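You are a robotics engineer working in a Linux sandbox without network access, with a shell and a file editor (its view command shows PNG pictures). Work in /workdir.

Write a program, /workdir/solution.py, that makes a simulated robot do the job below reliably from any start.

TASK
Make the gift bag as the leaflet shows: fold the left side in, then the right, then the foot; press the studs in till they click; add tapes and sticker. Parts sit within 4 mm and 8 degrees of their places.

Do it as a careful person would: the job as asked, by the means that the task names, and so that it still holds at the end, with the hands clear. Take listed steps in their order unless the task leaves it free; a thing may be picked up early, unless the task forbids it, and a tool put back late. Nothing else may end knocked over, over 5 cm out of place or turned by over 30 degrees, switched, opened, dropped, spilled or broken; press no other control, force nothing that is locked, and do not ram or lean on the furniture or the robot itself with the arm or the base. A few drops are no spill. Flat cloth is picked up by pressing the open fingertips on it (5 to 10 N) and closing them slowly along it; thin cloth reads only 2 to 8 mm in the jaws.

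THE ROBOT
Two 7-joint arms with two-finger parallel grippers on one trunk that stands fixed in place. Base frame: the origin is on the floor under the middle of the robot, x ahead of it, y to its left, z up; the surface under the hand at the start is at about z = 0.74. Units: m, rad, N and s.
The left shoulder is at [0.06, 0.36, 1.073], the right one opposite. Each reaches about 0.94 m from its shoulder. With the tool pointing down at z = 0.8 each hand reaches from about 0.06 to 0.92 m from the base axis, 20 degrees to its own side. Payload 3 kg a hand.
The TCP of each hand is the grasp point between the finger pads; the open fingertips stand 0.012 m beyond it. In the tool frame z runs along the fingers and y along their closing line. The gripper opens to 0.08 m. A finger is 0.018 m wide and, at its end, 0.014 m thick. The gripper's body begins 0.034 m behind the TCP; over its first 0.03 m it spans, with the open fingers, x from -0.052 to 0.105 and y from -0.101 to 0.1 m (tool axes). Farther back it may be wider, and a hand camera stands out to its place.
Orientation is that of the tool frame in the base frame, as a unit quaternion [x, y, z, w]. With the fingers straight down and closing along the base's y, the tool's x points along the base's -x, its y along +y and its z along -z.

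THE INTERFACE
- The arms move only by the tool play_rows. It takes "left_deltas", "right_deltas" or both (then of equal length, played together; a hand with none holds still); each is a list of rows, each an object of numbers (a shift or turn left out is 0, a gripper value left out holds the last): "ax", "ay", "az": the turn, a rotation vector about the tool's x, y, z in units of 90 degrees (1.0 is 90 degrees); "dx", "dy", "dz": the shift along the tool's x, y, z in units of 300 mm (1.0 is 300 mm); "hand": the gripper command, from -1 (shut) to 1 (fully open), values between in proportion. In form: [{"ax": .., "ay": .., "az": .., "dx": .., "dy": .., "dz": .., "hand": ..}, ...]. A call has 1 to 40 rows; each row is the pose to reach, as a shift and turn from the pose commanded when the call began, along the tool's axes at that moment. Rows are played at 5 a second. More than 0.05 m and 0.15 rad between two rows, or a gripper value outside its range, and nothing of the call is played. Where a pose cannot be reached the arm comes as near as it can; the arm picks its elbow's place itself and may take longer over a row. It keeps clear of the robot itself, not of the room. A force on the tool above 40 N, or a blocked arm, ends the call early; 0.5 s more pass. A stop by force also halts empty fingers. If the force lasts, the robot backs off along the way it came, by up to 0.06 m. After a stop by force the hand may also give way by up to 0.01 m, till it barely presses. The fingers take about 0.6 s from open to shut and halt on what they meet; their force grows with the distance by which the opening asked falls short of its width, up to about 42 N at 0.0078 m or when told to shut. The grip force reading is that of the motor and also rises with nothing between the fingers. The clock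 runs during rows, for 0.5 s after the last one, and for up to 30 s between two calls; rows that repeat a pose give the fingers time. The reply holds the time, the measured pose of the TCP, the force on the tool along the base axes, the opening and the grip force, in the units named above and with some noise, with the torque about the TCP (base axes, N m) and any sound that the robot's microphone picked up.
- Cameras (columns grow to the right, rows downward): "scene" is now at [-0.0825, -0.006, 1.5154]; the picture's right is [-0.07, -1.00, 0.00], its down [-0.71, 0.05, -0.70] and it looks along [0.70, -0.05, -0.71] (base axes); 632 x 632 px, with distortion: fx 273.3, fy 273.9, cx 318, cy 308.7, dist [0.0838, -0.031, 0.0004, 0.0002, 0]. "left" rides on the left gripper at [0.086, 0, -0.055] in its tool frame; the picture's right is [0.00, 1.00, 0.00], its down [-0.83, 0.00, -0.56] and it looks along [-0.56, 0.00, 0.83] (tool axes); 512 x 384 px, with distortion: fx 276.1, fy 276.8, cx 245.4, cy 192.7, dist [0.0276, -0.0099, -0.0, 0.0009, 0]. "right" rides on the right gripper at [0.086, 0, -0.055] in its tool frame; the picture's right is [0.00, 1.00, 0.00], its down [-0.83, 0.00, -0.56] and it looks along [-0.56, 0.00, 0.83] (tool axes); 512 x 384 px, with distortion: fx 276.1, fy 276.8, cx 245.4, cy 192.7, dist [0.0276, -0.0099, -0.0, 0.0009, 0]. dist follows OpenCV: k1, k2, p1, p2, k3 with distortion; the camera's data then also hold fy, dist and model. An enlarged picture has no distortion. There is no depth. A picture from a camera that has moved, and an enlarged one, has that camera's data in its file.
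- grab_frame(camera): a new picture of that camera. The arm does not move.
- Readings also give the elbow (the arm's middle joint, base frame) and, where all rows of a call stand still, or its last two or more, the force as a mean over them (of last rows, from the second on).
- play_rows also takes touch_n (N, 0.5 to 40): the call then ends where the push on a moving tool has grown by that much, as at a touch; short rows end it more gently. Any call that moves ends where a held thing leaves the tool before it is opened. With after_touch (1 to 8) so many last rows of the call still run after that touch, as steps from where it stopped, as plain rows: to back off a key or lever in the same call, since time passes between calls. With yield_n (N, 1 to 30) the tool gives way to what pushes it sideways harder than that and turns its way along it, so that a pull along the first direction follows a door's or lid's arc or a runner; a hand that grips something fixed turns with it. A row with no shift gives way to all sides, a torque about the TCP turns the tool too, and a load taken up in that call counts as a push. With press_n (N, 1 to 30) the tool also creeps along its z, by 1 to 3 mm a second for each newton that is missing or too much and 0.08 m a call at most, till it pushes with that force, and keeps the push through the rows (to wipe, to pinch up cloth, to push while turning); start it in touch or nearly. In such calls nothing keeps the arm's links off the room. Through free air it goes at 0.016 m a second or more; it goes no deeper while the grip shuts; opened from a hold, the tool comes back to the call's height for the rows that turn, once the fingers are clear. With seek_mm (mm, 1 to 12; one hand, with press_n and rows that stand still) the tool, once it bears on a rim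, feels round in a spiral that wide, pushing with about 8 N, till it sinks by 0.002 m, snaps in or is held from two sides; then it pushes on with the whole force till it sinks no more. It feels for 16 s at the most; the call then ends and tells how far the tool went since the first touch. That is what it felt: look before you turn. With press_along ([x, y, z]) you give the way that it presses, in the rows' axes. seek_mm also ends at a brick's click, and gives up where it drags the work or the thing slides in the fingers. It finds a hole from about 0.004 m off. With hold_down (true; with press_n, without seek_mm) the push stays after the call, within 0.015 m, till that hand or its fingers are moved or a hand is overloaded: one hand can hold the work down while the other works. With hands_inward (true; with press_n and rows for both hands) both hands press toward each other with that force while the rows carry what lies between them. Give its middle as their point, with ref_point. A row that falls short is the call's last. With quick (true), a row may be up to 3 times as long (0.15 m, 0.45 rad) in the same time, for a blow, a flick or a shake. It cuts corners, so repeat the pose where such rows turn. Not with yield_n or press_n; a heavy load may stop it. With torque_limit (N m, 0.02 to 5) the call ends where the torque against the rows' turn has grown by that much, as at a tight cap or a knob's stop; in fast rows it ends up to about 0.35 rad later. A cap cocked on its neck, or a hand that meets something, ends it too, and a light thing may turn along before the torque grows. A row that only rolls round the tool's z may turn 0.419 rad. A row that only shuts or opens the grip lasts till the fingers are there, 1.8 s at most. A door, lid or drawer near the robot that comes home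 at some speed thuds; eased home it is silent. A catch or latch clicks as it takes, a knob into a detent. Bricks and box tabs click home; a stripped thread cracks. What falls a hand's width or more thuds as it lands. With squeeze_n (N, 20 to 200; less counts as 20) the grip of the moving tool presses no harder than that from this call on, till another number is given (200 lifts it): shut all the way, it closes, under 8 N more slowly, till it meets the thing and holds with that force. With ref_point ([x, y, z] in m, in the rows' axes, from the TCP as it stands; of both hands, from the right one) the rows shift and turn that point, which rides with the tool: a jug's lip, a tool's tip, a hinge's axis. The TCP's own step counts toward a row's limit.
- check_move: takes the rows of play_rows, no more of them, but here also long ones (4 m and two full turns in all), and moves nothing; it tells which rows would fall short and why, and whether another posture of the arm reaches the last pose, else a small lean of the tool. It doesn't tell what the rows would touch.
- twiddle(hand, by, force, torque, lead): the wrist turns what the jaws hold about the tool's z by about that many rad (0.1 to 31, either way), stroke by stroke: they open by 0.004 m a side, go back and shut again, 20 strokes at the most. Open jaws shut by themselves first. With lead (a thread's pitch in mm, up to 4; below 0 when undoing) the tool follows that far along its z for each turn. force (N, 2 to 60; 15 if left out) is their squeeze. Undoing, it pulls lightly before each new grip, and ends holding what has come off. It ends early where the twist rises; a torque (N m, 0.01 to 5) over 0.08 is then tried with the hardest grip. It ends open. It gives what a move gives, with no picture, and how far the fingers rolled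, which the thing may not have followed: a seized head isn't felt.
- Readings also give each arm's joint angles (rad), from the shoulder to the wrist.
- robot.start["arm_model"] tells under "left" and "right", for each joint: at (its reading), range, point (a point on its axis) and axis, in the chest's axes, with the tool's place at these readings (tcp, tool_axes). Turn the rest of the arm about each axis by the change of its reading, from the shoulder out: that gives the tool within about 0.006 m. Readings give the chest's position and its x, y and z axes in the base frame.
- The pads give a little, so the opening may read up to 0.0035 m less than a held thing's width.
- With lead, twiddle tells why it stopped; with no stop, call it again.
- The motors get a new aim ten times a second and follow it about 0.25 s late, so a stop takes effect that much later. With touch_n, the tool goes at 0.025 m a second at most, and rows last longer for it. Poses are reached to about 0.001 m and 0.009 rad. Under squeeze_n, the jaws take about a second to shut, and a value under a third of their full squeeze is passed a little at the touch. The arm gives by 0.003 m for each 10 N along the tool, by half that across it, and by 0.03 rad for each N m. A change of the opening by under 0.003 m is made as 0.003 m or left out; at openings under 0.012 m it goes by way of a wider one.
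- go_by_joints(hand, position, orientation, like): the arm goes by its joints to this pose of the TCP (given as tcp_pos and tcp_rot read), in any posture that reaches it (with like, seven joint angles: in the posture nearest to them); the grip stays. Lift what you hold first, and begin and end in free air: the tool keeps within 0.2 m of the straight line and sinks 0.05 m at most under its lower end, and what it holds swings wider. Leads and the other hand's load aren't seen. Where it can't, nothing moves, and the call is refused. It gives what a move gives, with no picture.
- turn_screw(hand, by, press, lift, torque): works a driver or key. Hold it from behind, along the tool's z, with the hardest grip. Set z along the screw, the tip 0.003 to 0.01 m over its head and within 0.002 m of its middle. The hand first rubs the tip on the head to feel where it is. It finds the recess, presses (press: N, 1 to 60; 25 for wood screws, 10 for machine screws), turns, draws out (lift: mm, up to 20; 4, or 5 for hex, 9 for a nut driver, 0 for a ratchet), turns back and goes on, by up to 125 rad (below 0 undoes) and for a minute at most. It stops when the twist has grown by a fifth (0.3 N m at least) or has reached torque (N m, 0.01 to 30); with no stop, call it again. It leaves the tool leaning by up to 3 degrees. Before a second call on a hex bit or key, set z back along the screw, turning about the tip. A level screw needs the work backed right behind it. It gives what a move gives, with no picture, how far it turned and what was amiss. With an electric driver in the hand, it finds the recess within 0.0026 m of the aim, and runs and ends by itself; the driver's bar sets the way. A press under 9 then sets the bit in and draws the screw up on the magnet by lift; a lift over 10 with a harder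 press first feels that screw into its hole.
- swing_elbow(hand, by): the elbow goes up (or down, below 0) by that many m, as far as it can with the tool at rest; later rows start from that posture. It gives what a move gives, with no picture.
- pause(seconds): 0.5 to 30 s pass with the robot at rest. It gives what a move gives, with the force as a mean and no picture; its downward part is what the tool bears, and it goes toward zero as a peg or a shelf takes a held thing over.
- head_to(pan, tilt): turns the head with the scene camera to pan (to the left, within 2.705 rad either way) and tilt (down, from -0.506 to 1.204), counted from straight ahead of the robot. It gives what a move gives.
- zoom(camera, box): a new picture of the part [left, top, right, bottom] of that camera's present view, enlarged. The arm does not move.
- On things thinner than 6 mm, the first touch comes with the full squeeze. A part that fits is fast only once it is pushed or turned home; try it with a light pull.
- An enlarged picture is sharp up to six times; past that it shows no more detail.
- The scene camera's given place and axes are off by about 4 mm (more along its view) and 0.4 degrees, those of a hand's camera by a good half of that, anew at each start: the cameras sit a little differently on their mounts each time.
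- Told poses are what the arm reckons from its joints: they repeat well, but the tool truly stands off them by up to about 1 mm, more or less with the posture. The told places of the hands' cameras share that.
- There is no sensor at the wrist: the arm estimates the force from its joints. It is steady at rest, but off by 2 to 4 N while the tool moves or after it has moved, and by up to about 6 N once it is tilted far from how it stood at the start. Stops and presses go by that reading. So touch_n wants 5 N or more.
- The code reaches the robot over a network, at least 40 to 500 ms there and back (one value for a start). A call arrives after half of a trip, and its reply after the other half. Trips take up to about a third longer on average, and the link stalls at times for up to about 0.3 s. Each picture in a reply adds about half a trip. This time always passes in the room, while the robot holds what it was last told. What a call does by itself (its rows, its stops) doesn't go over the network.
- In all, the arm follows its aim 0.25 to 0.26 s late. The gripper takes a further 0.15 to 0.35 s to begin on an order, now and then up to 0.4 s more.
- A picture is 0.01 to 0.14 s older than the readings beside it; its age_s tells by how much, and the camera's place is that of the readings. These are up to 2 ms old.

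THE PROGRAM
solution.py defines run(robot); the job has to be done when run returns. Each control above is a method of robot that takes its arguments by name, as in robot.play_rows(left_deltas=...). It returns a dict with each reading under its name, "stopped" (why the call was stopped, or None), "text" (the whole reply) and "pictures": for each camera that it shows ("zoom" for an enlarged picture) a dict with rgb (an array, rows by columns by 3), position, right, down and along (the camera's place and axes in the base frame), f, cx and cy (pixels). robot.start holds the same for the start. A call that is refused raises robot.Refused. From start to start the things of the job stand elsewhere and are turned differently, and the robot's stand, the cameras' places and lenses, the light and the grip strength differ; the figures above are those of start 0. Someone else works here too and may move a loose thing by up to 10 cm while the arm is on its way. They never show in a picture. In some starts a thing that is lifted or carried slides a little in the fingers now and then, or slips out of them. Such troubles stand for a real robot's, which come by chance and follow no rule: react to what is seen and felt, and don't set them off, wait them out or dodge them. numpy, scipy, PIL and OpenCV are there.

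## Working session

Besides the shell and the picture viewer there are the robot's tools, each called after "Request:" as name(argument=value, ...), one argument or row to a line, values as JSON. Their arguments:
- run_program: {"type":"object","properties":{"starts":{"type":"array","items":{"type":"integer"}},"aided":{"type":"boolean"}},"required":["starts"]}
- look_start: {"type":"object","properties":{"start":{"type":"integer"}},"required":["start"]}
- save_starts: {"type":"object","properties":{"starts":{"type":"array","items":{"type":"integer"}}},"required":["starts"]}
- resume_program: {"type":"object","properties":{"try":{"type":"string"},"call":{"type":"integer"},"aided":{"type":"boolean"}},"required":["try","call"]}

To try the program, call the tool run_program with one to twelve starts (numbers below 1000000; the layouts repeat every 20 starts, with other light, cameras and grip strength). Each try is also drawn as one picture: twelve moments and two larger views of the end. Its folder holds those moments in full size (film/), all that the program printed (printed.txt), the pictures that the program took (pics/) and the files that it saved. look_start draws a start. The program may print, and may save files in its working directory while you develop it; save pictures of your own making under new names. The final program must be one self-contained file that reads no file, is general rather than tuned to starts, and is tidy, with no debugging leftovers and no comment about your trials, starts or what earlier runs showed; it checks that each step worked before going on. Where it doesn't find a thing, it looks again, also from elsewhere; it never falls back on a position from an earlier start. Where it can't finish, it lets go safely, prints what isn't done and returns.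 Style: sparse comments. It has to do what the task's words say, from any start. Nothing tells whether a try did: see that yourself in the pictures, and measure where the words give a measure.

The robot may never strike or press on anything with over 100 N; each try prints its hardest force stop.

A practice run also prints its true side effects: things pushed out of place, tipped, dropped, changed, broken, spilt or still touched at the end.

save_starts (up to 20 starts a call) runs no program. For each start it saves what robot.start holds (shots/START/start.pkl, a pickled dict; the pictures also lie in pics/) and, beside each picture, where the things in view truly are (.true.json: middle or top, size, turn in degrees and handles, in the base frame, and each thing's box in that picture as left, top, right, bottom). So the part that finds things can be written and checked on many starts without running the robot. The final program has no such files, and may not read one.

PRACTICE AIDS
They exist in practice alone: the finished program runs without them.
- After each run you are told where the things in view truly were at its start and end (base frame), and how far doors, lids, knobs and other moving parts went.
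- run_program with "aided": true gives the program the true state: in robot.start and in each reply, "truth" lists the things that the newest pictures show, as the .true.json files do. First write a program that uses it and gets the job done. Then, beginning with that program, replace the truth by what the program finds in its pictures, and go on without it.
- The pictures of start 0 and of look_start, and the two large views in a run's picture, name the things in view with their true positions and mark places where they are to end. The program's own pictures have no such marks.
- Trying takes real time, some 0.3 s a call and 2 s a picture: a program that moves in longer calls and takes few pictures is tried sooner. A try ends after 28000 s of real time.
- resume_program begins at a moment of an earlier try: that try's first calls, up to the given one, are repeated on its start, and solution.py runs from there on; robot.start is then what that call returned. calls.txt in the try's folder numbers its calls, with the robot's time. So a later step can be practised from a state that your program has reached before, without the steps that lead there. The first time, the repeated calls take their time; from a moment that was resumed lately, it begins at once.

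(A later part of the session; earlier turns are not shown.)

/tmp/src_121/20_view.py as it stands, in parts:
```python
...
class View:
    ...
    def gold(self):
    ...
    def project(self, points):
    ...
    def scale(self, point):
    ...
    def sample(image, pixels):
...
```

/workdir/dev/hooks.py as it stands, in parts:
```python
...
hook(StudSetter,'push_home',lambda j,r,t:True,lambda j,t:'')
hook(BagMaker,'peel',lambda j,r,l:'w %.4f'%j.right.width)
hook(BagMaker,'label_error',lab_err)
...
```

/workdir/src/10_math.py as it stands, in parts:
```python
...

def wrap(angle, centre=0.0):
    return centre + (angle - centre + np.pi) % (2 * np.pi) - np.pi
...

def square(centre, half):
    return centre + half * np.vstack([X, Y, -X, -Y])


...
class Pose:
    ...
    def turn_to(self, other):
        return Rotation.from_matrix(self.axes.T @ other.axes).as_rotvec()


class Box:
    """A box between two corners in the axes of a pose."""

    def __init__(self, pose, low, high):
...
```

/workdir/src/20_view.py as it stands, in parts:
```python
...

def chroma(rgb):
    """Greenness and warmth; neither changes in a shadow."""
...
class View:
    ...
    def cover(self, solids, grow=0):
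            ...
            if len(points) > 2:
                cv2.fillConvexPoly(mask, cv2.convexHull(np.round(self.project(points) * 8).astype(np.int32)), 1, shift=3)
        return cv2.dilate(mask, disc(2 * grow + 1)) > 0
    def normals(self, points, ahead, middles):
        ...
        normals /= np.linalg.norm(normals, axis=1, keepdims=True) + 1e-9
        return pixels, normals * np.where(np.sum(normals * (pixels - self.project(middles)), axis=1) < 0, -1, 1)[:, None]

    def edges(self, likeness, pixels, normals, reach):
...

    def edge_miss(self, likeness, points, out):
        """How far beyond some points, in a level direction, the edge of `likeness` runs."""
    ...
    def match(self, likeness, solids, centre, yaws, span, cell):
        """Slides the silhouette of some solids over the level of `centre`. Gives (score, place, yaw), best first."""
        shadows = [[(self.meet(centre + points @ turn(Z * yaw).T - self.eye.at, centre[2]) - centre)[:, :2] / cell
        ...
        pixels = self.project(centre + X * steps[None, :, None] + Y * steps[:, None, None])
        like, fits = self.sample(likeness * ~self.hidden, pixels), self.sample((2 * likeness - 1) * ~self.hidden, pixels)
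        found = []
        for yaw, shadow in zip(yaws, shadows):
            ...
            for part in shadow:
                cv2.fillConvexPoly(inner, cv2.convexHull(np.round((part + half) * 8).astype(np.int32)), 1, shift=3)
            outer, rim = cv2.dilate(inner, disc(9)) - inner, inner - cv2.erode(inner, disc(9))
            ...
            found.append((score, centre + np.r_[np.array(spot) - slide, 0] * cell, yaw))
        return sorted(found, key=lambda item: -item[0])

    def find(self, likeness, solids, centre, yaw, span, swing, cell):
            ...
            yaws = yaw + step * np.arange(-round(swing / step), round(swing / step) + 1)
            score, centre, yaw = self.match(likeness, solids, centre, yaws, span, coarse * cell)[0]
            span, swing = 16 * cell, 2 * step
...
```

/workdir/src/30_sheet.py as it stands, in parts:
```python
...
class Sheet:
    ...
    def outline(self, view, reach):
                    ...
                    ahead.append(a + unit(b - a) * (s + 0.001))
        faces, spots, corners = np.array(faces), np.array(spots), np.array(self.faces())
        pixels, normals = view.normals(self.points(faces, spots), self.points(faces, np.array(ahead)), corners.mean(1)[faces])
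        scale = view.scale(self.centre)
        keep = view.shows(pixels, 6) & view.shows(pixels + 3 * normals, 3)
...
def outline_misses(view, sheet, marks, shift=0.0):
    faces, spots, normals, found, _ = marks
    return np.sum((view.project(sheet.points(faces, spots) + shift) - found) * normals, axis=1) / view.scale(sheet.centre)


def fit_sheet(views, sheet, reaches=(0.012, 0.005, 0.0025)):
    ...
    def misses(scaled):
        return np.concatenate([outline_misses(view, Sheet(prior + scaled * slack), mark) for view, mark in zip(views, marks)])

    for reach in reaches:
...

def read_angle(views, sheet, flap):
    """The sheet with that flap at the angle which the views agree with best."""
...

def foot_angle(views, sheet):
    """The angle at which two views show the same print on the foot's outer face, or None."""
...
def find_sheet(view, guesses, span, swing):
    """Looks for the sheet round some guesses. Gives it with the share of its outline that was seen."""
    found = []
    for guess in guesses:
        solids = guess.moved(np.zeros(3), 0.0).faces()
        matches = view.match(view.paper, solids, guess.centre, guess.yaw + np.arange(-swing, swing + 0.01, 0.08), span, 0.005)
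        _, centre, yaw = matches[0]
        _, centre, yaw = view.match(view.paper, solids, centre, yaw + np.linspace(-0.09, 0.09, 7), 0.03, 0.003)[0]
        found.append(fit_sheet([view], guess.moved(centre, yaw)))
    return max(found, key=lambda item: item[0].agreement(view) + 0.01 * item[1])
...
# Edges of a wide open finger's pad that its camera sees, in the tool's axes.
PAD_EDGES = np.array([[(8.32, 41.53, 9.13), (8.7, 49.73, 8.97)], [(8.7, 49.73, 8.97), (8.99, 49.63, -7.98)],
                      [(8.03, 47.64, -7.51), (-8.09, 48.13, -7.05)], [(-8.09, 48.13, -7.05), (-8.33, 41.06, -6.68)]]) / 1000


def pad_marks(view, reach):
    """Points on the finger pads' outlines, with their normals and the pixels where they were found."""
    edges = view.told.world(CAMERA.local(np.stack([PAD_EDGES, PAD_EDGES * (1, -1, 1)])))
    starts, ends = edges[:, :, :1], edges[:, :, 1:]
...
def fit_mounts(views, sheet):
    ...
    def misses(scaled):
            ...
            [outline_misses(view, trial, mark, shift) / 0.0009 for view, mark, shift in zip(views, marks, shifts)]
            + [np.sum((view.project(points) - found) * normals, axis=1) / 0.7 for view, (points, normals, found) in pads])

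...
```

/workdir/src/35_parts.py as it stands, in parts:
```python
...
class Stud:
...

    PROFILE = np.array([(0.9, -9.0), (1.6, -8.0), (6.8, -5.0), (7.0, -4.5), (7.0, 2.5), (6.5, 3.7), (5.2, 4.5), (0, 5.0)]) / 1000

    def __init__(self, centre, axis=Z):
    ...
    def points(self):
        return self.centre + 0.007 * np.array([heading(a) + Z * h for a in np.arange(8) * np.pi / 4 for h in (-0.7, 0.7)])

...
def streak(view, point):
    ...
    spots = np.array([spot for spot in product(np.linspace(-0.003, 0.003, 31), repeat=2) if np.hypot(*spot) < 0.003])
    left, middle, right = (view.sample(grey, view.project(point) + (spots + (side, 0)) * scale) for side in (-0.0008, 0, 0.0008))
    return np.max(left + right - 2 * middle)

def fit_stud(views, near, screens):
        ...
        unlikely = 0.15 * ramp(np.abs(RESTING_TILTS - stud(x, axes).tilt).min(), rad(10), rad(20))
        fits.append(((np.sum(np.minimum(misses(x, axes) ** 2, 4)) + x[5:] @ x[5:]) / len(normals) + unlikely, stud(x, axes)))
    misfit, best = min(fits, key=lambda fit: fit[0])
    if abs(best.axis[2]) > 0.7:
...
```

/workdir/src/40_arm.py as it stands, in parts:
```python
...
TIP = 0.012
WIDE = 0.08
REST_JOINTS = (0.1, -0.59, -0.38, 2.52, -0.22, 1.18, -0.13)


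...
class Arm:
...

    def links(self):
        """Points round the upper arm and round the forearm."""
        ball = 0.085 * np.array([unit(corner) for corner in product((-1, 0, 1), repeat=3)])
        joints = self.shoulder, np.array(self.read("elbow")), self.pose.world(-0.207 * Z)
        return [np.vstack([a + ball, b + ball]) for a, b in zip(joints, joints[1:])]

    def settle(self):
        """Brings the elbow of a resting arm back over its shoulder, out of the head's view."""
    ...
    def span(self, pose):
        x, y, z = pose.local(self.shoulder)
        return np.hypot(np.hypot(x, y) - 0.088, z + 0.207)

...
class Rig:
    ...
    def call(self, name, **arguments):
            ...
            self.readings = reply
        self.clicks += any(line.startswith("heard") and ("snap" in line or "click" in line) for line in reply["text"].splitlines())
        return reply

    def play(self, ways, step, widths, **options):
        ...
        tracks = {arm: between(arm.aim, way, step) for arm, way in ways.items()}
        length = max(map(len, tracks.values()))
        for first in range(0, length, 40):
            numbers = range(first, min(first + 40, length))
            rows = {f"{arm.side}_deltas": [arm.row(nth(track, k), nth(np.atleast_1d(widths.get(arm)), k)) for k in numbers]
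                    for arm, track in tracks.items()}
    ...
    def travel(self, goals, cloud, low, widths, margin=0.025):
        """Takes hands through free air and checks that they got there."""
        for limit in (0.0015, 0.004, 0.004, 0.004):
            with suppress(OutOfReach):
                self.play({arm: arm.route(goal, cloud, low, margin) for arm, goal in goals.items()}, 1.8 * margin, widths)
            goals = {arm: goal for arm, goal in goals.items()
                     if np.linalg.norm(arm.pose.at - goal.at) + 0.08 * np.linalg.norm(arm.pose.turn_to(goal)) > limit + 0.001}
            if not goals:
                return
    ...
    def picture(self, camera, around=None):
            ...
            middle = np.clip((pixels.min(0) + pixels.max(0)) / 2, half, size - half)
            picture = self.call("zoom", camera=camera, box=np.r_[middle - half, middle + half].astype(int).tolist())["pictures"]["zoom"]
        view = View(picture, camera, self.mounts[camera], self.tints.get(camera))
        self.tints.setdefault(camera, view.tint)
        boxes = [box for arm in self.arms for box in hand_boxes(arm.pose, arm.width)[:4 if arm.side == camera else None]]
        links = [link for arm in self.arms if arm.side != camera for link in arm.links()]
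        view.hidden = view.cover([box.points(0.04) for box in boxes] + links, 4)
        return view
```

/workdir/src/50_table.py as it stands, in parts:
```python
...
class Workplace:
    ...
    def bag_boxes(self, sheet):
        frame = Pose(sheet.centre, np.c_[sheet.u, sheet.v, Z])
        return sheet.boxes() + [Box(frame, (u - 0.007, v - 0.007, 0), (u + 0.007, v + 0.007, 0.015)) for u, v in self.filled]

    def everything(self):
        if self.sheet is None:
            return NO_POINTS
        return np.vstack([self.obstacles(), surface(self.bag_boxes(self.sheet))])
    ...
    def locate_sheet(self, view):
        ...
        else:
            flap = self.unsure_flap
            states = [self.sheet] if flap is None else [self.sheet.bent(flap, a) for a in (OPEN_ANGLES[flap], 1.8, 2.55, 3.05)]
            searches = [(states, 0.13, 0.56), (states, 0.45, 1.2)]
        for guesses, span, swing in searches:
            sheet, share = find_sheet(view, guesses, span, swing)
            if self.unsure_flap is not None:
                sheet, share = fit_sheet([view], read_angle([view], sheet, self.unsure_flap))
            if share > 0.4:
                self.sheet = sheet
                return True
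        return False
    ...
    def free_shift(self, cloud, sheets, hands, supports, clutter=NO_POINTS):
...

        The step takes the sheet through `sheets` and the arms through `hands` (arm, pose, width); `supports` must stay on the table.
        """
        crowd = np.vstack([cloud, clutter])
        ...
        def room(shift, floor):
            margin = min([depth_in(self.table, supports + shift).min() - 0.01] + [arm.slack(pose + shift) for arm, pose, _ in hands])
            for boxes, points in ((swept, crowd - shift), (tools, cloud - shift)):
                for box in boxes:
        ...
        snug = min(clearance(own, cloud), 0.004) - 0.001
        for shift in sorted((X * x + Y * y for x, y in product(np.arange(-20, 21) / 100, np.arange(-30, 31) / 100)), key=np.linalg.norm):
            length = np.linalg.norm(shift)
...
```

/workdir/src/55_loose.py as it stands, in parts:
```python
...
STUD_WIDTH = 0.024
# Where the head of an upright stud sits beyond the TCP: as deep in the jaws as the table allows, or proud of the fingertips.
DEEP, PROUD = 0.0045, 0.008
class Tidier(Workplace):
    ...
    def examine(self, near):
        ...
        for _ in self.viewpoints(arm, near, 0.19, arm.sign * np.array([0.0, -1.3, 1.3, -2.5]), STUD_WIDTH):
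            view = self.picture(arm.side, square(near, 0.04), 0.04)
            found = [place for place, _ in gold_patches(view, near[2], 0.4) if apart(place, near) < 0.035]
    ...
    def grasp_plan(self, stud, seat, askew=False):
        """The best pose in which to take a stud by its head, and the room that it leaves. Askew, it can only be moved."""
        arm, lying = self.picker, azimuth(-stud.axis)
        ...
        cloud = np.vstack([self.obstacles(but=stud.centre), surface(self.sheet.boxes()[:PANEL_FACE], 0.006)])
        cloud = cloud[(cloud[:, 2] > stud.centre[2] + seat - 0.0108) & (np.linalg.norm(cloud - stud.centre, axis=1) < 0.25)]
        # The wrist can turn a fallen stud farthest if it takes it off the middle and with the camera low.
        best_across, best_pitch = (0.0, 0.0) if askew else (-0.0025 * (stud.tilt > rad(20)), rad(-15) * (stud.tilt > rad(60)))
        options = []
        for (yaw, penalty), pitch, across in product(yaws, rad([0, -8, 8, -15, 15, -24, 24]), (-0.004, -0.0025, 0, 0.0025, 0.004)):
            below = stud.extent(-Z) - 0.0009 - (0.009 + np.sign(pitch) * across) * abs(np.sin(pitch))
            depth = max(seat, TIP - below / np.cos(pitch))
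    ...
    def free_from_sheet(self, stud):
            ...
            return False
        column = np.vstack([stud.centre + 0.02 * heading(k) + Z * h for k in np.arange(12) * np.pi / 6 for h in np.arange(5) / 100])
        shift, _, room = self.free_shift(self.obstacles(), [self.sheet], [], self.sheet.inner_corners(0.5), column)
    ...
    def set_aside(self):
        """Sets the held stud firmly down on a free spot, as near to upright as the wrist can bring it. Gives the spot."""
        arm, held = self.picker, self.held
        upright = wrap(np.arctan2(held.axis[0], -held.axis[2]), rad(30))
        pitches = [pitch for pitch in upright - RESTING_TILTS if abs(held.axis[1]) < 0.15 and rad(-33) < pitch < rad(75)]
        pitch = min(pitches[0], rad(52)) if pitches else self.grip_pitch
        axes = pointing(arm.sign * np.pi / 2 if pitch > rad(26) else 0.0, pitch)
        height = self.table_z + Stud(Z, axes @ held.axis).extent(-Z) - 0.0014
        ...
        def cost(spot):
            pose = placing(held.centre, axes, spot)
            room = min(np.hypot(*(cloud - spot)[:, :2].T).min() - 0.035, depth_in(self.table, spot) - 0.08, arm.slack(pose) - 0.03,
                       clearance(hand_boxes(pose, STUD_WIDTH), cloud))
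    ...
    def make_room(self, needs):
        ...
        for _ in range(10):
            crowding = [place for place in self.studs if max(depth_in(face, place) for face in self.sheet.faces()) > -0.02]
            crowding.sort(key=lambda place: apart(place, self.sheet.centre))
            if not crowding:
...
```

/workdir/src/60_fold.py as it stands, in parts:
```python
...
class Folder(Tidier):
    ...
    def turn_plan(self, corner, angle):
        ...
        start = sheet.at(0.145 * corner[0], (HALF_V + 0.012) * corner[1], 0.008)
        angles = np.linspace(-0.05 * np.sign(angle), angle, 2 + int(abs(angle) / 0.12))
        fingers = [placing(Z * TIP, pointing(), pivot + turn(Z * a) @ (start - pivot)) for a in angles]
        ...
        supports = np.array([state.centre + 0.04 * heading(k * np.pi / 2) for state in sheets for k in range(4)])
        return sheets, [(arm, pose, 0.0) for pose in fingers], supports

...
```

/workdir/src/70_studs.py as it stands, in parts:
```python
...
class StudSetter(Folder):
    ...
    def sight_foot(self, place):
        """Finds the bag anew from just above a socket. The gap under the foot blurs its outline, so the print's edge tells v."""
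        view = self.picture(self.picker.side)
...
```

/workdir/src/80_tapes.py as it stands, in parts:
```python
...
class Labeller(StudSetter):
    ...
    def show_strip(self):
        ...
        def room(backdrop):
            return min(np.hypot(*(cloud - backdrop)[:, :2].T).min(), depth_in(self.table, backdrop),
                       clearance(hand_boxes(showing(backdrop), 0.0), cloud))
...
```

```bash
cd /workdir && cat > /tmp/e.py <<'E'
from ed import *
f='20_view.py'
sub(f,'''def chroma(rgb):''','''def fill_hull(mask, pixels):
    cv2.fillConvexPoly(mask, cv2.convexHull(np.round(pixels * 8).astype(np.int32)), 1, shift=3)


def chroma(rgb):''')
sub(f,'cv2.fillConvexPoly(mask, cv2.convexHull(np.round(self.project(points) * 8).astype(np.int32)), 1, shift=3)','fill_hull(mask, self.project(points))')
sub(f,'cv2.fillConvexPoly(inner, cv2.convexHull(np.round((part + half) * 8).astype(np.int32)), 1, shift=3)','fill_hull(inner, part + half)')
sub(f,'''        return pixels, normals * np.where(np.sum(normals * (pixels - self.project(middles)), axis=1) < 0, -1, 1)[:, None]
''','''        inward = np.sum(normals * (pixels - self.project(middles)), axis=1, keepdims=True) < 0
        return pixels, np.where(inward, -normals, normals)
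''')
sub(f,'''        like, fits = self.sample(likeness * ~self.hidden, pixels), self.sample((2 * likeness - 1) * ~self.hidden, pixels)
''','''        like, fits = (self.sample(image * ~self.hidden, pixels) for image in (likeness, 2 * likeness - 1))
''')
f='30_sheet.py'
sub(f,'''        faces, spots, corners = np.array(faces), np.array(spots), np.array(self.faces())
        pixels, normals = view.normals(self.points(faces, spots), self.points(faces, np.array(ahead)), corners.mean(1)[faces])
''','''        faces, spots, ahead, middles = np.array(faces), np.array(spots), np.array(ahead), np.mean(self.faces(), axis=1)
        pixels, normals = view.normals(self.points(faces, spots), self.points(faces, ahead), middles[faces])
''')
sub(f,'''    return np.sum((view.project(sheet.points(faces, spots) + shift) - found) * normals, axis=1) / view.scale(sheet.centre)
''','''    return view.misses(sheet.points(faces, spots) + shift, normals, found) / view.scale(sheet.centre)
''')
sub('20_view.py','''    def edge_miss(self''','''    def misses(self, points, normals, found):
        """By how many pixels points lie beyond the edges that were found for them."""
        return np.sum((self.project(points) - found) * normals, axis=1)

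    def edge_miss(self''')
sub(f,'''        return np.concatenate([outline_misses(view, Sheet(prior + scaled * slack), mark) for view, mark in zip(views, marks)])
''','''        trial = Sheet(prior + scaled * slack)
        return np.concatenate([outline_misses(view, trial, mark) for view, mark in zip(views, marks)])
''')
sub(f,'''        matches = view.match(view.paper, solids, guess.centre, guess.yaw + np.arange(-swing, swing + 0.01, 0.08), span, 0.005)
        _, centre, yaw = matches[0]
        _, centre, yaw = view.match(view.paper, solids, centre, yaw + np.linspace(-0.09, 0.09, 7), 0.03, 0.003)[0]
''','''        yaws = guess.yaw + np.arange(-swing, swing + 0.01, 0.08)
        _, centre, yaw = view.match(view.paper, solids, guess.centre, yaws, span, 0.005)
        _, centre, yaw = view.match(view.paper, solids, centre, yaw + np.linspace(-0.09, 0.09, 7), 0.03, 0.003)
''')
sub('20_view.py','''Gives (score, place, yaw), best first."""''','''Gives the best score, place and yaw."""''')
sub('20_view.py','return sorted(found, key=lambda item: -item[0])','return max(found, key=lambda item: item[0])')
sub('20_view.py','span, coarse * cell)[0]','span, coarse * cell)')
cut(f,'PAD_EDGES =','\n\ndef pad_marks','''PAD_EDGES = np.array([[(8.32, 41.53, 9.13), (8.7, 49.73, 8.97)],
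                      [(8.7, 49.73, 8.97), (8.99, 49.63, -7.98)],
                      [(8.03, 47.64, -7.51), (-8.09, 48.13, -7.05)],
                      [(-8.09, 48.13, -7.05), (-8.33, 41.06, -6.68)]]) / 1000
''')
sub(f,'+ [np.sum((view.project(points) - found) * normals, axis=1) / 0.7 for view, (points, normals, found) in pads])','+ [view.misses(*mark) / 0.7 for view, mark in pads])')
f='35_parts.py'
sub(f,'(6.5, 3.7), (5.2, 4.5), (0, 5.0)]) / 1000','(6.5, 3.7), (5.2, 4.5),\n                        (0, 5.0)]) / 1000')
sub(f,'return self.centre + 0.007 * np.array([heading(a) + Z * h for a in np.arange(8) * np.pi / 4 for h in (-0.7, 0.7)])','return rings(self.centre, 0.007, (-0.0049, 0.0049), 8)')
sub('10_math.py','''def square(centre, half):
    return centre + half * np.vstack([X, Y, -X, -Y])
''','''def rings(centre, radius, heights=(0.0,), count=4):
    """Points on level circles round a centre."""
    return centre + np.array([radius * heading(2 * np.pi * k / count) + Z * h for k in range(count) for h in heights])
''')
sub('55_loose.py','square(near, 0.04)','rings(near, 0.04)')
sub('80_tapes.py','square(','rings(',0)
sub(f,'''    found = []
    for patch in blobs(cv2.morphologyEx((view.gold > 0.5).astype(np.uint8) * ~view.hidden, cv2.MORPH_CLOSE, disc(3)), 6):
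''','''    found, gold = [], (view.gold > 0.5) & ~view.hidden
    for patch in blobs(cv2.morphologyEx(gold.astype(np.uint8), cv2.MORPH_CLOSE, disc(3)), 6):
''')
sub(f,'''    left, middle, right = (view.sample(grey, view.project(point) + (spots + (side, 0)) * scale) for side in (-0.0008, 0, 0.0008))
''','''    pixels = view.project(point) + spots * scale
    left, middle, right = (view.sample(grey, pixels + (side * scale, 0)) for side in (-0.0008, 0, 0.0008))
''')
sub(f,'''        fits.append(((np.sum(np.minimum(misses(x, axes) ** 2, 4)) + x[5:] @ x[5:]) / len(normals) + unlikely, stud(x, axes)))
''','''        misfit = (np.sum(np.minimum(misses(x, axes) ** 2, 4)) + x[5:] @ x[5:]) / len(normals)
        fits.append((misfit + unlikely, stud(x, axes)))
''')
f='40_arm.py'
sub(f,'''        self.clicks += any(line.startswith("heard") and ("snap" in line or "click" in line) for line in reply["text"].splitlines())
''','''        sounds = [line for line in reply["text"].splitlines() if line.startswith("heard")]
        self.clicks += any("snap" in line or "click" in line for line in sounds)
''')
sub(f,'''        length = max(map(len, tracks.values()))
''','''        openings = {arm: np.atleast_1d(widths.get(arm)) for arm in ways}
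        length = max(map(len, tracks.values()))
''')
sub(f,'nth(np.atleast_1d(widths.get(arm)), k)','nth(openings[arm], k)')
sub(f,'''            with suppress(OutOfReach):
                self.play({arm: arm.route(goal, cloud, low, margin) for arm, goal in goals.items()}, 1.8 * margin, widths)
            goals = {arm: goal for arm, goal in goals.items()
                     if np.linalg.norm(arm.pose.at - goal.at) + 0.08 * np.linalg.norm(arm.pose.turn_to(goal)) > limit + 0.001}
''','''            ways = {arm: arm.route(goal, cloud, low, margin) for arm, goal in goals.items()}
            with suppress(OutOfReach):
                self.play(ways, 1.8 * margin, widths)
            goals = {arm: goal for arm, goal in goals.items() if arm.pose.distance(goal) > limit}
''')
sub(f,'for limit in (0.0015, 0.004, 0.004, 0.004):','for limit in (0.0025, 0.005, 0.005, 0.005):')
sub('10_math.py','''        return Rotation.from_matrix(self.axes.T @ other.axes).as_rotvec()
''','''        return Rotation.from_matrix(self.axes.T @ other.axes).as_rotvec()

    def distance(self, other):
        """About how far the parts of a hand lie apart in the two poses."""
        return np.linalg.norm(self.at - other.at) + 0.08 * np.linalg.norm(self.turn_to(other))
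''')
sub(f,'''            picture = self.call("zoom", camera=camera, box=np.r_[middle - half, middle + half].astype(int).tolist())["pictures"]["zoom"]
''','''            box = np.r_[middle - half, middle + half].astype(int).tolist()
            picture = self.call("zoom", camera=camera, box=box)["pictures"]["zoom"]
''')
sub(f,'''        boxes = [box for arm in self.arms for box in hand_boxes(arm.pose, arm.width)[:4 if arm.side == camera else None]]
        links = [link for arm in self.arms if arm.side != camera for link in arm.links()]
        view.hidden = view.cover([box.points(0.04) for box in boxes] + links, 4)
''','''        view.hidden = view.cover([solid for arm in self.arms for solid in arm.solids(camera)], 4)
''')
cut(f,'    def links(self):','    def settle','''    def solids(self, camera):
        """Points round each part of the arm that can come before a camera."""
        hand = [box.points(0.04) for box in hand_boxes(self.pose, self.width)]
        if camera == self.side:
            return hand[:4]
        ball = 0.085 * np.array([unit(corner) for corner in product((-1, 0, 1), repeat=3)])
        joints = self.shoulder, np.array(self.read("elbow")), self.pose.world(WRIST)
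        return hand + [np.vstack([a + ball, b + ball]) for a, b in zip(joints, joints[1:])]

''')
sub(f,'pose.world(-0.207 * Z)','pose.world(WRIST)')
sub(f,'''        x, y, z = pose.local(self.shoulder)
        return np.hypot(np.hypot(x, y) - 0.088, z + 0.207)''','''        x, y, z = pose.local(self.shoulder) - WRIST
        return np.hypot(np.hypot(x, y) - 0.088, z)''')
sub(f,'WIDE = 0.08\n','WIDE = 0.08\nWRIST = -0.207 * Z\n')
f='50_table.py'
sub(f,'''        return sheet.boxes() + [Box(frame, (u - 0.007, v - 0.007, 0), (u + 0.007, v + 0.007, 0.015)) for u, v in self.filled]
''','''        heads = [Box(frame, (u - 0.007, v - 0.007, 0), (u + 0.007, v + 0.007, 0.015)) for u, v in self.filled]
        return sheet.boxes() + heads
''')
cut(f,'''        if self.sheet is None:
            anywhere''','        for guesses, span, swing','''        flap = self.unsure_flap
        if self.sheet is None:
            middle = np.r_[WORK_AREA.mean(0)[:2], self.table_z + 0.001]
            searches = [([Sheet([*middle, yaw, *OPEN_ANGLES]) for yaw in (-np.pi / 2, np.pi / 2)], 0.5, np.pi / 2)]
        else:
            states = [self.sheet]
            if flap is not None:
                states = [self.sheet.bent(flap, angle) for angle in (OPEN_ANGLES[flap], 1.8, 2.55, 3.05)]
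            searches = [(states, 0.13, 0.56), (states, 0.45, 1.2)]
''')
sub(f,'''            if self.unsure_flap is not None:
                sheet, share = fit_sheet([view], read_angle([view], sheet, self.unsure_flap))''','''            if flap is not None:
                sheet, share = fit_sheet([view], read_angle(view, sheet, flap))''')
cut('30_sheet.py','def read_angle','def foot_angle','''def read_angle(view, sheet, flap):
    """The sheet with that flap at the angle which a view agrees with best."""
    trials = [sheet.bent(flap, angle) for angle in rad(np.r_[10:130:10, 130:181:4])]
    return max(trials, key=lambda trial: trial.agreement(view))


''')
sub(f,'''        The step takes the sheet through `sheets` and the arms through `hands` (arm, pose, width); `supports` must stay on the table.
''','''        The step takes the sheet through `sheets` and the arms through `hands` (arm, pose, width).
        The `supports` have to stay on the table, and the sheet also clear of the `clutter`.
''')
sub(f,'''            margin = min([depth_in(self.table, supports + shift).min() - 0.01] + [arm.slack(pose + shift) for arm, pose, _ in hands])
''','''            reach = [arm.slack(pose + shift) for arm, pose, _ in hands]
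            margin = min(reach + [depth_in(self.table, supports + shift).min() - 0.01])
''')
sub(f,'sorted((X * x + Y * y for x, y in product(np.arange(-20, 21) / 100, np.arange(-30, 31) / 100)), key=np.linalg.norm):','sorted(grid(range(-20, 21), range(-30, 31), [0]) / 100, key=np.linalg.norm):')
f='55_loose.py'
sub(f,'# Where the head of an upright stud sits beyond the TCP: as deep in the jaws as the table allows, or proud of the fingertips.','# How far beyond the TCP a stud\'s head sits: as deep in the jaws as the table allows, or proud of the fingertips.')
sub(f,'"""The best pose in which to take a stud by its head, and the room that it leaves. Askew, it can only be moved."""','"""The best pose in which to take a stud by its head, and the room left. Held askew, it can only be moved."""')
sub(f,'''        cloud = cloud[(cloud[:, 2] > stud.centre[2] + seat - 0.0108) & (np.linalg.norm(cloud - stud.centre, axis=1) < 0.25)]
''','''        offsets = cloud - stud.centre
        cloud = cloud[(offsets[:, 2] > seat - 0.0108) & (np.linalg.norm(offsets, axis=1) < 0.25)]
''')
sub(f,'''        best_across, best_pitch = (0.0, 0.0) if askew else (-0.0025 * (stud.tilt > rad(20)), rad(-15) * (stud.tilt > rad(60)))
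        options = []
        for (yaw, penalty), pitch, across in product(yaws, rad([0, -8, 8, -15, 15, -24, 24]), (-0.004, -0.0025, 0, 0.0025, 0.004)):
''','''        best_across = -0.0025 * (stud.tilt > rad(20) and not askew)
        best_pitch = rad(-15) * (stud.tilt > rad(60) and not askew)
        options, pitches = [], rad([0, -8, 8, -15, 15, -24, 24])
        for (yaw, penalty), pitch, across in product(yaws, pitches, (-0.004, -0.0025, 0, 0.0025, 0.004)):
''')
sub(f,'column = np.vstack([stud.centre + 0.02 * heading(k) + Z * h for k in np.arange(12) * np.pi / 6 for h in np.arange(5) / 100])','column = rings(stud.centre, 0.02, np.arange(5) / 100, 12)')
sub(f,'"""Sets the held stud firmly down on a free spot, as near to upright as the wrist can bring it. Gives the spot."""','"""Sets the held stud firmly down on a free spot, as upright as the wrist can bring it. Gives the spot."""')
sub(f,'''        pitches = [pitch for pitch in upright - RESTING_TILTS if abs(held.axis[1]) < 0.15 and rad(-33) < pitch < rad(75)]
        pitch = min(pitches[0], rad(52)) if pitches else self.grip_pitch
''','''        pitches = [pitch for pitch in upright - RESTING_TILTS if rad(-33) < pitch < rad(75)]
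        pitch = min(pitches[0], rad(52)) if pitches and abs(held.axis[1]) < 0.15 else self.grip_pitch
''')
cut(f,'            room = min(np.hypot(*(cloud - spot)','        pose = placing(held.centre, axes, spot)\n        self.carry','''            room = min(nearest(cloud, spot) - 0.035, depth_in(self.table, spot) - 0.08, arm.slack(pose) - 0.03,
                       clearance(hand_boxes(pose, STUD_WIDTH), cloud))
            cramp = 30 * max(0.015 - room, 0.0) + (not arm.can_turn(pose))
            return apart(spot, arm.aim.at) + 3 * max(remote - spot[1], 0.0) + cramp

        spot = min(grid(np.arange(0.36, 0.8, 0.02), np.arange(0.1, 0.45, 0.02), [height]), key=cost)
''')
sub('80_tapes.py','np.hypot(*(cloud - backdrop)[:, :2].T).min()','nearest(cloud, backdrop)')
sub('10_math.py','''def wrap(angle''','''def nearest(cloud, point):
    return np.hypot(*(cloud - point)[:, :2].T).min()


def wrap(angle''')
sub(f,'''            crowding = [place for place in self.studs if max(depth_in(face, place) for face in self.sheet.faces()) > -0.02]
''','''            faces = self.sheet.faces()
            crowding = [place for place in self.studs if max(depth_in(face, place) for face in faces) > -0.02]
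''')
f='60_fold.py'
cut(f,'        angles = np.linspace(-0.05','        return sheets, [(arm','''
        def swung(point, by):
            return pivot + turn(Z * by) @ (point - pivot)

        angles = np.linspace(-0.05 * np.sign(angle), angle, 2 + int(abs(angle) / 0.12))
        fingers = [placing(Z * TIP, pointing(), swung(start, by)) for by in angles]
        sheets = [sheet.moved(swung(sheet.centre, by), sheet.yaw + by) for by in np.linspace(0, angle, 4)]
        arm = max(self.rig.arms, key=lambda arm: min(map(arm.slack, fingers)))
        supports = np.vstack([rings(state.centre, 0.04) for state in sheets])
''')
sub('70_studs.py','''"""Finds the bag anew from just above a socket. The gap under the foot blurs its outline, so the print's edge tells v."""''','''"""Finds the bag anew from above a socket. The gap under the foot blurs its outline, so the print tells v."""''')
# dev hooks
sub('/workdir/dev/hooks.py',"hook(BagMaker,'peel'","hook(BagMaker,'find_strip',lambda j,r,l:'%s %.0f'%(r.at*1e3,deg(azimuth(r.axes[:,0]))))\nhook(BagMaker,'peel'")
E
./py.sh /tmp/e.py; awk 'length>120{print FILENAME":"FNR":"$0}' src/*.py; ./build.sh; cat > /tmp/unused.py <<'E'
import ast,re,collections
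s=open('/workdir/solution.py').read(); t=ast.parse(s)
words=collections.Counter(re.findall(r'\w+',s))
names={n.name for n in ast.walk(t) if isinstance(n,(ast.FunctionDef,ast.ClassDef))}|{n.id for n in ast.walk(t) if isinstance(n,ast.Name) and isinstance(n.ctx,ast.Store)}|{n.attr for n in ast.walk(t) if isinstance(n,ast.Attribute) and isinstance(n.ctx,ast.Store)}|{a.name for n in ast.walk(t) if isinstance(n,(ast.Import,ast.ImportFrom)) for a in n.names}
print('once:',[n for n in names if words[n]==1])
import builtins
g={}; exec(s,g)
for fn in ast.walk(t):
    if isinstance(fn,ast.FunctionDef):
        st={n.id for n in ast.walk(fn) if isinstance(n,ast.Name) and isinstance(n.ctx,ast.Store)}|{a.arg for n in ast.walk(fn) if isinstance(n,ast.arguments) for a in n.args+[x for x in (n.vararg,n.kwarg) if x]}
        ld={n.id for n in ast.walk(fn) if isinstance(n,ast.Name) and isinstance(n.ctx,ast.Load)}
        if st-ld-{'_','self'}: print('unused in',fn.name,st-ld-{'_','self'})
def top(fn):
    st={n.id for n in ast.walk(fn) if isinstance(n,ast.Name) and isinstance(n.ctx,ast.Store)}|{a.arg for n in ast.walk(fn) if isinstance(n,ast.arguments) for a in n.args+[x for x in (n.vararg,n.kwarg) if x]}|{n.name for n in ast.walk(fn) if isinstance(n,(ast.FunctionDef,ast.ExceptHandler))}
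    ld={n.id for n in ast.walk(fn) if isinstance(n,ast.Name) and isinstance(n.ctx,ast.Load)}
    u=ld-st-set(g)-set(dir(builtins))
    if u: print('undefined in',fn.name,u)
    sh=(st-{fn.name})&set(g)
    if sh: print('shadows in',fn.name,sh)
for n in t.body:
    for fn in ([n] if isinstance(n,ast.FunctionDef) else n.body if isinstance(n,ast.ClassDef) else []):
        if isinstance(fn,ast.FunctionDef): top(fn)
E
python3 /tmp/unused.py
```

```text
1816 solution.py
once: ['run', 'numpy', '__add__']
undefined in move {'width', 'step'}
```

```bash
cd /workdir; cat > /tmp/force.py <<'E'
_fs=BagMaker.find_strip
def fs(s,l):
    s.overview.hidden[:]=True
    return _fs(s,l)
BagMaker.find_strip=fs
_run=run
def run(robot):
    global GAZES
    k=1+int(robot.start['pictures']['scene']['rgb'].sum())%3
    GAZES=GAZES[k:]+GAZES[:k]; print('gaze',GAZES[0]); _run(robot)
E
./build.sh dev/hooks.py dev/stat.py /tmp/force.py
```

```text
1930 solution.py
```

Request:
run_program(
  starts=[157,158,159],
  aided=true,
)

```text
start 157: the program ran to its end; ended at 681 s after 391 calls; force stops 0; side effects: none; picture: runs/124_start157/film.png
truly, at the start (base frame, m): printed sheet middle [0.399, -0.142, 0.74], turned 76.0 degrees; white tape strip middle [0.467, -0.402, 0.785], turned -104.0 degrees; white tape strip middle [0.525, -0.416, 0.785], turned -104.0 degrees; purple sticker middle [0.589, -0.43, 0.786], turned -104.0 degrees; gold press stud middle [0.512, 0.173, 0.747], turned -85.0 degrees; leaflet middle [0.665, -0.028, 0.873], turned -88.0 degrees; stud holder middle [0.418, 0.19, 0.748], turned -90.0 degrees; tape strip holder middle [0.525, -0.437, 0.762], turned -104.0 degrees; printed sheet right flap middle [0.427, -0.021, 0.756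], turned to 19.5 degrees (shut 180.0, open 0.0); printed sheet foot flap middle [0.524, -0.172, 0.751], turned to 32.0 degrees (shut 180.0, open 0.0); printed sheet left flap middle [0.369, -0.262, 0.756], turned to 19.5 degrees (shut 180.0, open 0.0)
truly, at the end (base frame, m): printed sheet middle [0.391, -0.055, 0.74], turned -90.0 degrees; white tape strip middle [0.471, -0.053, 0.744], turned -90.0 degrees; white tape strip middle [0.357, -0.054, 0.744], turned -90.0 degrees; purple sticker middle [0.414, -0.054, 0.744], turned -90.0 degrees; gold press stud middle [0.302, -0.055, 0.749], turned -85.0 degrees; gold press stud middle [0.302, 0.0, 0.749], turned 167.0 degrees; gold press stud middle [0.302, -0.11, 0.749], turned 3.0 degrees; tape strip holder middle [0.525, -0.437, 0.762], turned -104.0 degrees; box lid middle [0.58, 0.82, 0.897], turned -90.0 degrees
truly, parts that move: printed sheet right flap turns from 180 (shut) to 0 (open) degrees: 19.5 at the start, 18.7 to 180.3 on the way, 179.7 at the end; printed sheet foot flap turns from 180 (shut) to 0 (open) degrees: 32 at the start, 32 to 180.3 on the way, 179.6 at the end; printed sheet left flap turns from 180 (shut) to 0 (open) degrees: 19.5 at the start, 17.6 to 180.3 on the way, 179.6 at the end
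gaze (0.0, 0.75)
The gift bag is made.

start 158: the program ran to its end; ended at 634 s after 372 calls; force stops 0; side effects: none; picture: runs/124_start158/film.png
truly, at the start (base frame, m): printed sheet middle [0.508, 0.006, 0.74], turned -90.0 degrees; white tape strip middle [0.466, -0.296, 0.785], turned -93.0 degrees; white tape strip middle [0.526, -0.299, 0.785], turned -93.0 degrees; purple sticker middle [0.591, -0.3, 0.786], turned -93.0 degrees; gold press stud middle [0.528, 0.303, 0.747], turned 76.0 degrees; gold press stud middle [0.547, 0.071, 0.748], turned -109.0 degrees; printed sheet left flap middle [0.509, 0.129, 0.756], turned to 19.7 degrees (shut 180.0, open 0.0); stud holder middle [0.468, 0.24, 0.748], turned -90.0 degrees; tape strip holder middle [0.53, -0.319, 0.762], turned -93.0 degrees; leaflet middle [0.736, -0.034, 0.873], turned -88.0 degrees; printed sheet right flap middle [0.509, -0.118, 0.756], turned to 19.7 degrees (shut 180.0, open 0.0); printed sheet foot flap middle [0.38, 0.006, 0.751], turned to 32.0 degrees (shut 180.0, open 0.0)
truly, at the end (base frame, m): printed sheet middle [0.5, 0.047, 0.74], turned -88.0 degrees; white tape strip middle [0.58, 0.051, 0.744], turned -88.0 degrees; white tape strip middle [0.465, 0.047, 0.744], turned -89.0 degrees; purple sticker middle [0.524, 0.047, 0.744], turned -89.0 degrees; gold press stud middle [0.411, 0.045, 0.749], turned -113.0 degrees; gold press stud middle [0.41, 0.1, 0.749], turned 75.0 degrees; gold press stud middle [0.413, -0.01, 0.749], turned -24.0 degrees; tape strip holder middle [0.53, -0.319, 0.762], turned -93.0 degrees; stud holder middle [0.468, 0.24, 0.748], turned -90.0 degrees
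truly, parts that move: printed sheet left flap turns from 180 (shut) to 0 (open) degrees: 19.7 at the start, 18.8 to 180.3 on the way, 179.6 at the end; printed sheet right flap turns from 180 (shut) to 0 (open) degrees: 19.7 at the start, 19.7 to 180.3 on the way, 179.7 at the end; printed sheet foot flap turns from 180 (shut) to 0 (open) degrees: 32 at the start, 32 to 180.3 on the way, 179.6 at the end
gaze (0.0, 0.75)
The gift bag is made.

start 159: the program ran to its end; ended at 789 s after 422 calls; force stops 0; side effects: press stud does not stay where it was left; picture: runs/124_start159/film.png
truly, at the start (base frame, m): printed sheet middle [0.522, -0.186, 0.74], turned -81.0 degrees; white tape strip middle [0.537, -0.45, 0.785], turned -66.0 degrees; white tape strip middle [0.592, -0.425, 0.785], turned -66.0 degrees; purple sticker middle [0.65, -0.396, 0.786], turned -66.0 degrees; gold press stud middle [0.521, -0.114, 0.748], turned -52.0 degrees; gold press stud middle [0.579, 0.007, 0.747], turned 65.0 degrees; printed sheet left flap middle [0.503, -0.064, 0.756], turned to 19.6 degrees (shut 180.0, open 0.0); stud holder middle [0.518, 0.19, 0.748], turned -90.0 degrees; tape strip holder middle [0.605, -0.441, 0.762], turned -66.0 degrees; printed sheet right flap middle [0.543, -0.308, 0.756], turned to 19.6 degrees (shut 180.0, open 0.0); printed sheet foot flap middle [0.396, -0.207, 0.751], turned to 32.0 degrees (shut 180.0, open 0.0); leaflet middle [0.777, -0.127, 0.873], turned -91.0 degrees
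truly, at the end (base frame, m): printed sheet middle [0.469, -0.069, 0.74], turned -89.0 degrees; white tape strip middle [0.537, -0.45, 0.785], turned -66.0 degrees; white tape strip middle [0.592, -0.425, 0.785], turned -66.0 degrees; purple sticker middle [0.65, -0.396, 0.786], turned -66.0 degrees; gold press stud middle [0.38, -0.071, 0.749], turned 84.0 degrees; tape strip holder middle [0.605, -0.441, 0.762], turned -66.0 degrees
truly, parts that move: printed sheet left flap turns from 180 (shut) to 0 (open) degrees: 19.6 at the start, 19.2 to 180.3 on the way, 179.6 at the end; printed sheet right flap turns from 180 (shut) to 0 (open) degrees: 19.6 at the start, 19.6 to 180.3 on the way, 179.7 at the end; printed sheet foot flap turns from 180 (shut) to 0 (open) degrees: 32 at the start, 32 to 180.3 on the way, 179.6 at the end
gaze (0.0, 0.75)
setting stud 2: the stud isn't to be seen there
setting stud 2: stopped in row 16 (left hand): the held thing left the tool; the commanded pose is now the measured one
setting stud 2: no loose stud is to be seen
setting stud 2: no loose stud is to be seen
setting stud 2: no loose stud is to be seen
setting stud 2: no loose stud is to be seen
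Not done: setting stud 2; setting stud 3; laying the first tape; smoothing the first tape; laying the second tape; smoothing the second tape; laying the sticker; smoothing the sticker; leaving the bag on the table
```

```bash
cd /workdir && grep -h find_strip runs/124_*/log.txt; ./lg.sh 124_start159 'press |refit|free_shift|fold|drag' 150 | sed -E 's/S\(.*studs/ studs/' | sed -n 4,62p
```

```text
 271   465  find_strip [ 525.  -418.   784.7] -103
 313   539  find_strip [ 466.  -403.   784.7] -104
 353   611  find_strip [ 588.  -432.   784.7] -104
 245   399  find_strip [ 526.  -300.   785.1] -92
 288   478  find_strip [ 466.  -297.   785.1] -91
 331   558  find_strip [ 591.  -302.   785.1] -92
 22 34 survey  studs [[520, -115], [579, 5]]
 26 44 examine at [ 521.2 -114.3 745.9] tilt 180 az -66 err [ 0.2 -0.3 -0.1] true tilt 180
 26 44 grasp_plan yaw -225 pitch -15 at [-4. -0. 11.2] room 0.0018
 32 58 pick left w 0.0125
 34 69 carry [-0.3 0.5 -4.8]
 38 74 set_aside [540. 260. 747.9] pitch 52
 41 78 survey  studs [[579, 5], [536, 262]]
 45 86 examine at [578.8 7.5 748.9] tilt 0 az 0 err [-0.2 0.5 -0.1] true tilt 0
 45 86 grasp_plan yaw -83 pitch 0 at [-4. 0. 4.5] room 0.0080
 51 92 pick left w 0.0122
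 52 97 carry [ 0.5 -0.3 -0.1]
 56 101 set_aside [600. 260. 749.5] pitch 0
 59 104 survey  studs [[599, 257], [536, 262]]
 66 119 survey  studs [[599, 257], [535, 262]]
 98 160 survey  studs [[600, 257], [536, 262], [539, -54]]
 100 160 survey  studs [[600, 257], [536, 262], [539, -54]]
 104 180 examine at [541.9 -53.4 746.9] tilt 92 az -88 err [-0.2 0.5 0. ] true tilt 92
 104 180 grasp_plan yaw -88 pitch -15 at [-2.5 0. 8.7] room 0.0359
 110 187 pick left w 0.0125
 111 193 carry [ 1.9 -0.1 -2.4]
 115 197 set_aside [460. 260. 747.5] pitch -15
 119 202 survey  studs [[457, 256], [600, 257], [536, 262]]
 133 228 survey  studs [[457, 256], [600, 257], [536, 262]]
 161 265 survey  studs [[457, 256], [600, 257], [536, 262]]
 163 265 survey  studs [[457, 256], [600, 257], [536, 262]]
 191 308 survey  studs [[456, 256], [599, 257], [536, 262]]
 195 319 >attempt setting stud 1
 199 326 examine at [460.2 259.7 746.9] tilt 92 az -1 err [ 0.2 -0.2 0. ] true tilt 92
 199 326 grasp_plan yaw -181 pitch -15 at [-2.5 -0. 8.7] room 0.0148
 205 335 pick left w 0.0122
 206 344 carry [-4.3 -0.4 -1.7]
 ! 208 [] stopped in row 5 (left hand): the force on the tool changed by as much as was asked; the commanded pose now lies on the row's line, as far a
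 210 348 set_aside [460. 260. 748.5] pitch 44
 214 355 examine at [460.8 261.7 747.9] tilt 33 az -93 err [-0.1 -0.2 0.2] true tilt 33
 214 355 grasp_plan yaw 87 pitch 0 at [-2.5 -0. 4.9] room 0.0306
 220 367 pick left w 0.0125
 221 369 carry [-0.3 -0.3 -0.1]
 225 374 set_aside [460. 260. 749.5] pitch 33
 229 381 examine at [459.1 260. 748.9] tilt 0 az 0 err [ 0.1 0. -0.1] true tilt 0
 229 381 grasp_plan yaw 0 pitch 0 at [0. 0. 8.] room 0.0199
 235 389 pick left w 0.0125
 236 394 carry [-0.4 0.5 -0.6]
 238 394 >push_home 
 ! 242 ['heard: snap'] None
 243 400 push_home True
 245 403 >attempt setting stud 2
 249 409 examine at [540. 264.3 746.9] tilt 92 az -86 err [-0.1 0.3 0. ] true tilt 92
 249 409 grasp_plan yaw 94 pitch -8 at [-2.5 -0. 7.4] room 0.0168
 255 420 pick left w 0.0125
 256 424 carry [-0.2 -0.4 -1.4]
 260 428 set_aside [540. 260. 748.5] pitch 51
 262 432 >recover 
 265 435 survey  studs [[600, 257]]
 269 442 examine at [600.1 260.3 748.9] tilt 0 az 0 err [ 0.1 0.3 -0.1] true tilt 0
 269 442 grasp_plan yaw 0 pitch 0 at [0. 0. 4.5] room 0.0180
 275 450 pick left w 0.0122
 ! 276 [] stopped in row 16 (left hand): the held thing left the tool; the commanded pose is now the measured one
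 276 454 >recover 
 281 461 survey  studs []
```

```bash
cd /workdir && grep "as was asked" runs/124_start159/log.txt | cut -c90-400; python3 - <<'E'
import glob,re,collections
c=collections.Counter()
for t in (111,113,116,119,120,121,124):
  for d in glob.glob('runs/%d_*'%t):
    L=open(d+'/log.txt').read().splitlines()
    for i,l in enumerate(L):
        m=re.search(r'set_aside \[\s*(\S+)\s+(\S+)\s+(\S+?)\s*\] pitch (\S+)',l)
        if not m: continue
        x,y,z=map(float,m.groups()[:3]); ok=False
        for k in L[i+1:i+6]:
            P=[tuple(map(float,p)) for p in re.findall(r'\[(\d+), (-?\d+)\]',k)]+[tuple(map(float,p)) for p in re.findall(r'examine at \[\s*(\S+)\s+(\S+)',k)]
            if any(abs(a-x)<40 and abs(b-y)<40 for a,b in P): ok=True
        c[(abs(float(m[4]))>5,ok)]+=1
        if not ok: print(d,l)
print(c)
E
cat > dev/put2.py <<'E'
def put(self,rng,dz,mode):
    arm, held = self.picker, self.held
    upright = wrap(np.arctan2(held.axis[0], -held.axis[2]), rad(30))
    ps=[(p,t) for p,t in zip(upright-RESTING_TILTS,RESTING_TILTS) if rad(-33.5)<p<rad(52) and abs(t)<2]
    ps=[q for q in ps if abs(q[1])>0.1] or ps
    pitch,t=ps[rng.integers(len(ps))]
    axes = pointing(arm.sign * np.pi / 2 if pitch > rad(26) else 0.0, pitch)
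    height = self.table_z + Stud(Z, axes @ held.axis).extent(-Z) + dz
    cloud=self.everything()
    def cost(spot):
        pose = placing(held.centre, axes, spot)
        room = min(nearest(cloud, spot) - 0.035, depth_in(self.table, spot) - 0.08, arm.slack(pose) - 0.03, clearance(hand_boxes(pose, STUD_WIDTH), cloud))
        return apart(spot, arm.aim.at)+30 * max(0.015 - room, 0.0) + (not arm.can_turn(pose))+3*max(0.34-spot[1],0)
    spot = min(grid(np.arange(0.36, 0.8, 0.02), np.arange(0.1, 0.45, 0.02), [height]), key=cost)
    pose = placing(held.centre, axes, spot)
    self.carry(pose + Z * 0.0086); idle=arm.load; s=''
    try:
        if mode=='old': arm.move(pose+Z*-0.0014, step=0.002, touch_n=12.0)
        else: arm.move(pose+Z*-0.004, step=0.0015, touch_n=7.0)
    except Trouble as e: s='!' if 'limit' in str(e) else 't'
    f=arm.load-idle
    try: self.release_stud()
    except Trouble: s+='X'; self.release_stud()
    arm.move(arm.aim+Z*0.05)
    self.rig.picture(arm.side)
    q=[t for t in T(self,'gold press stud') if t['centre'][2]>0.74 and apart(np.array(t['centre']),spot)<0.1 and all(apart(np.array(t['centre']),q)>0.012 for q in self.studs)]
    if q: self.studs.append(np.array(q[0]['centre'])+Z*0.002)
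    log('PUT',mode,round(dz*1e3),round(deg(pitch)),abs(round(deg(t))),s or '-',round(f),q[0]['tilt'] if q else 'LOST')
def run(robot):
    j=BagMaker(robot); j.calibrate(); j.survey()
    rng=np.random.default_rng(int(robot.start['pictures']['scene']['rgb'].sum()))
    for n in range(40):
        try:
            if not j.studs: j.survey()
            if not j.studs: break
            j.pick(j.examine(j.studs[-1]))
            put(j,rng,*[(0.002,'old'),(0.002,'new'),(0,'new'),(-0.002,'new')][n%4])
        except Trouble as e:
            log('T',e); j.recover(); j.survey()
E
./build.sh dev/hooks.py dev/put2.py
```

```text
 asked; the commanded pose now lies on the row's line, as far along as the tool got
runs/113_start128  321   516  set_aside [640.  340.  749.9] pitch 17
runs/113_start128  370   592  set_aside [640.  340.  749.9] pitch 18
runs/113_start128  420   671  set_aside [640.  340.  749.9] pitch 0
runs/113_start83  334   570  set_aside [420.  400.  749.4] pitch 33
runs/113_start123  267   431  set_aside [480.  400.  749.9] pitch -10
runs/116_start128  309   512  set_aside [640. 340. 749.] pitch 51
runs/116_start119  270   432  set_aside [440.  260.  748.9] pitch 0
runs/116_start10  202   347  set_aside [360.  360.  748.6] pitch 44
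runs/124_start159  260   428  set_aside [540.  260.  748.5] pitch 51
Counter({(True, True): 66, (False, True): 58, (True, False): 7, (False, False): 2})
1930 solution.py
```

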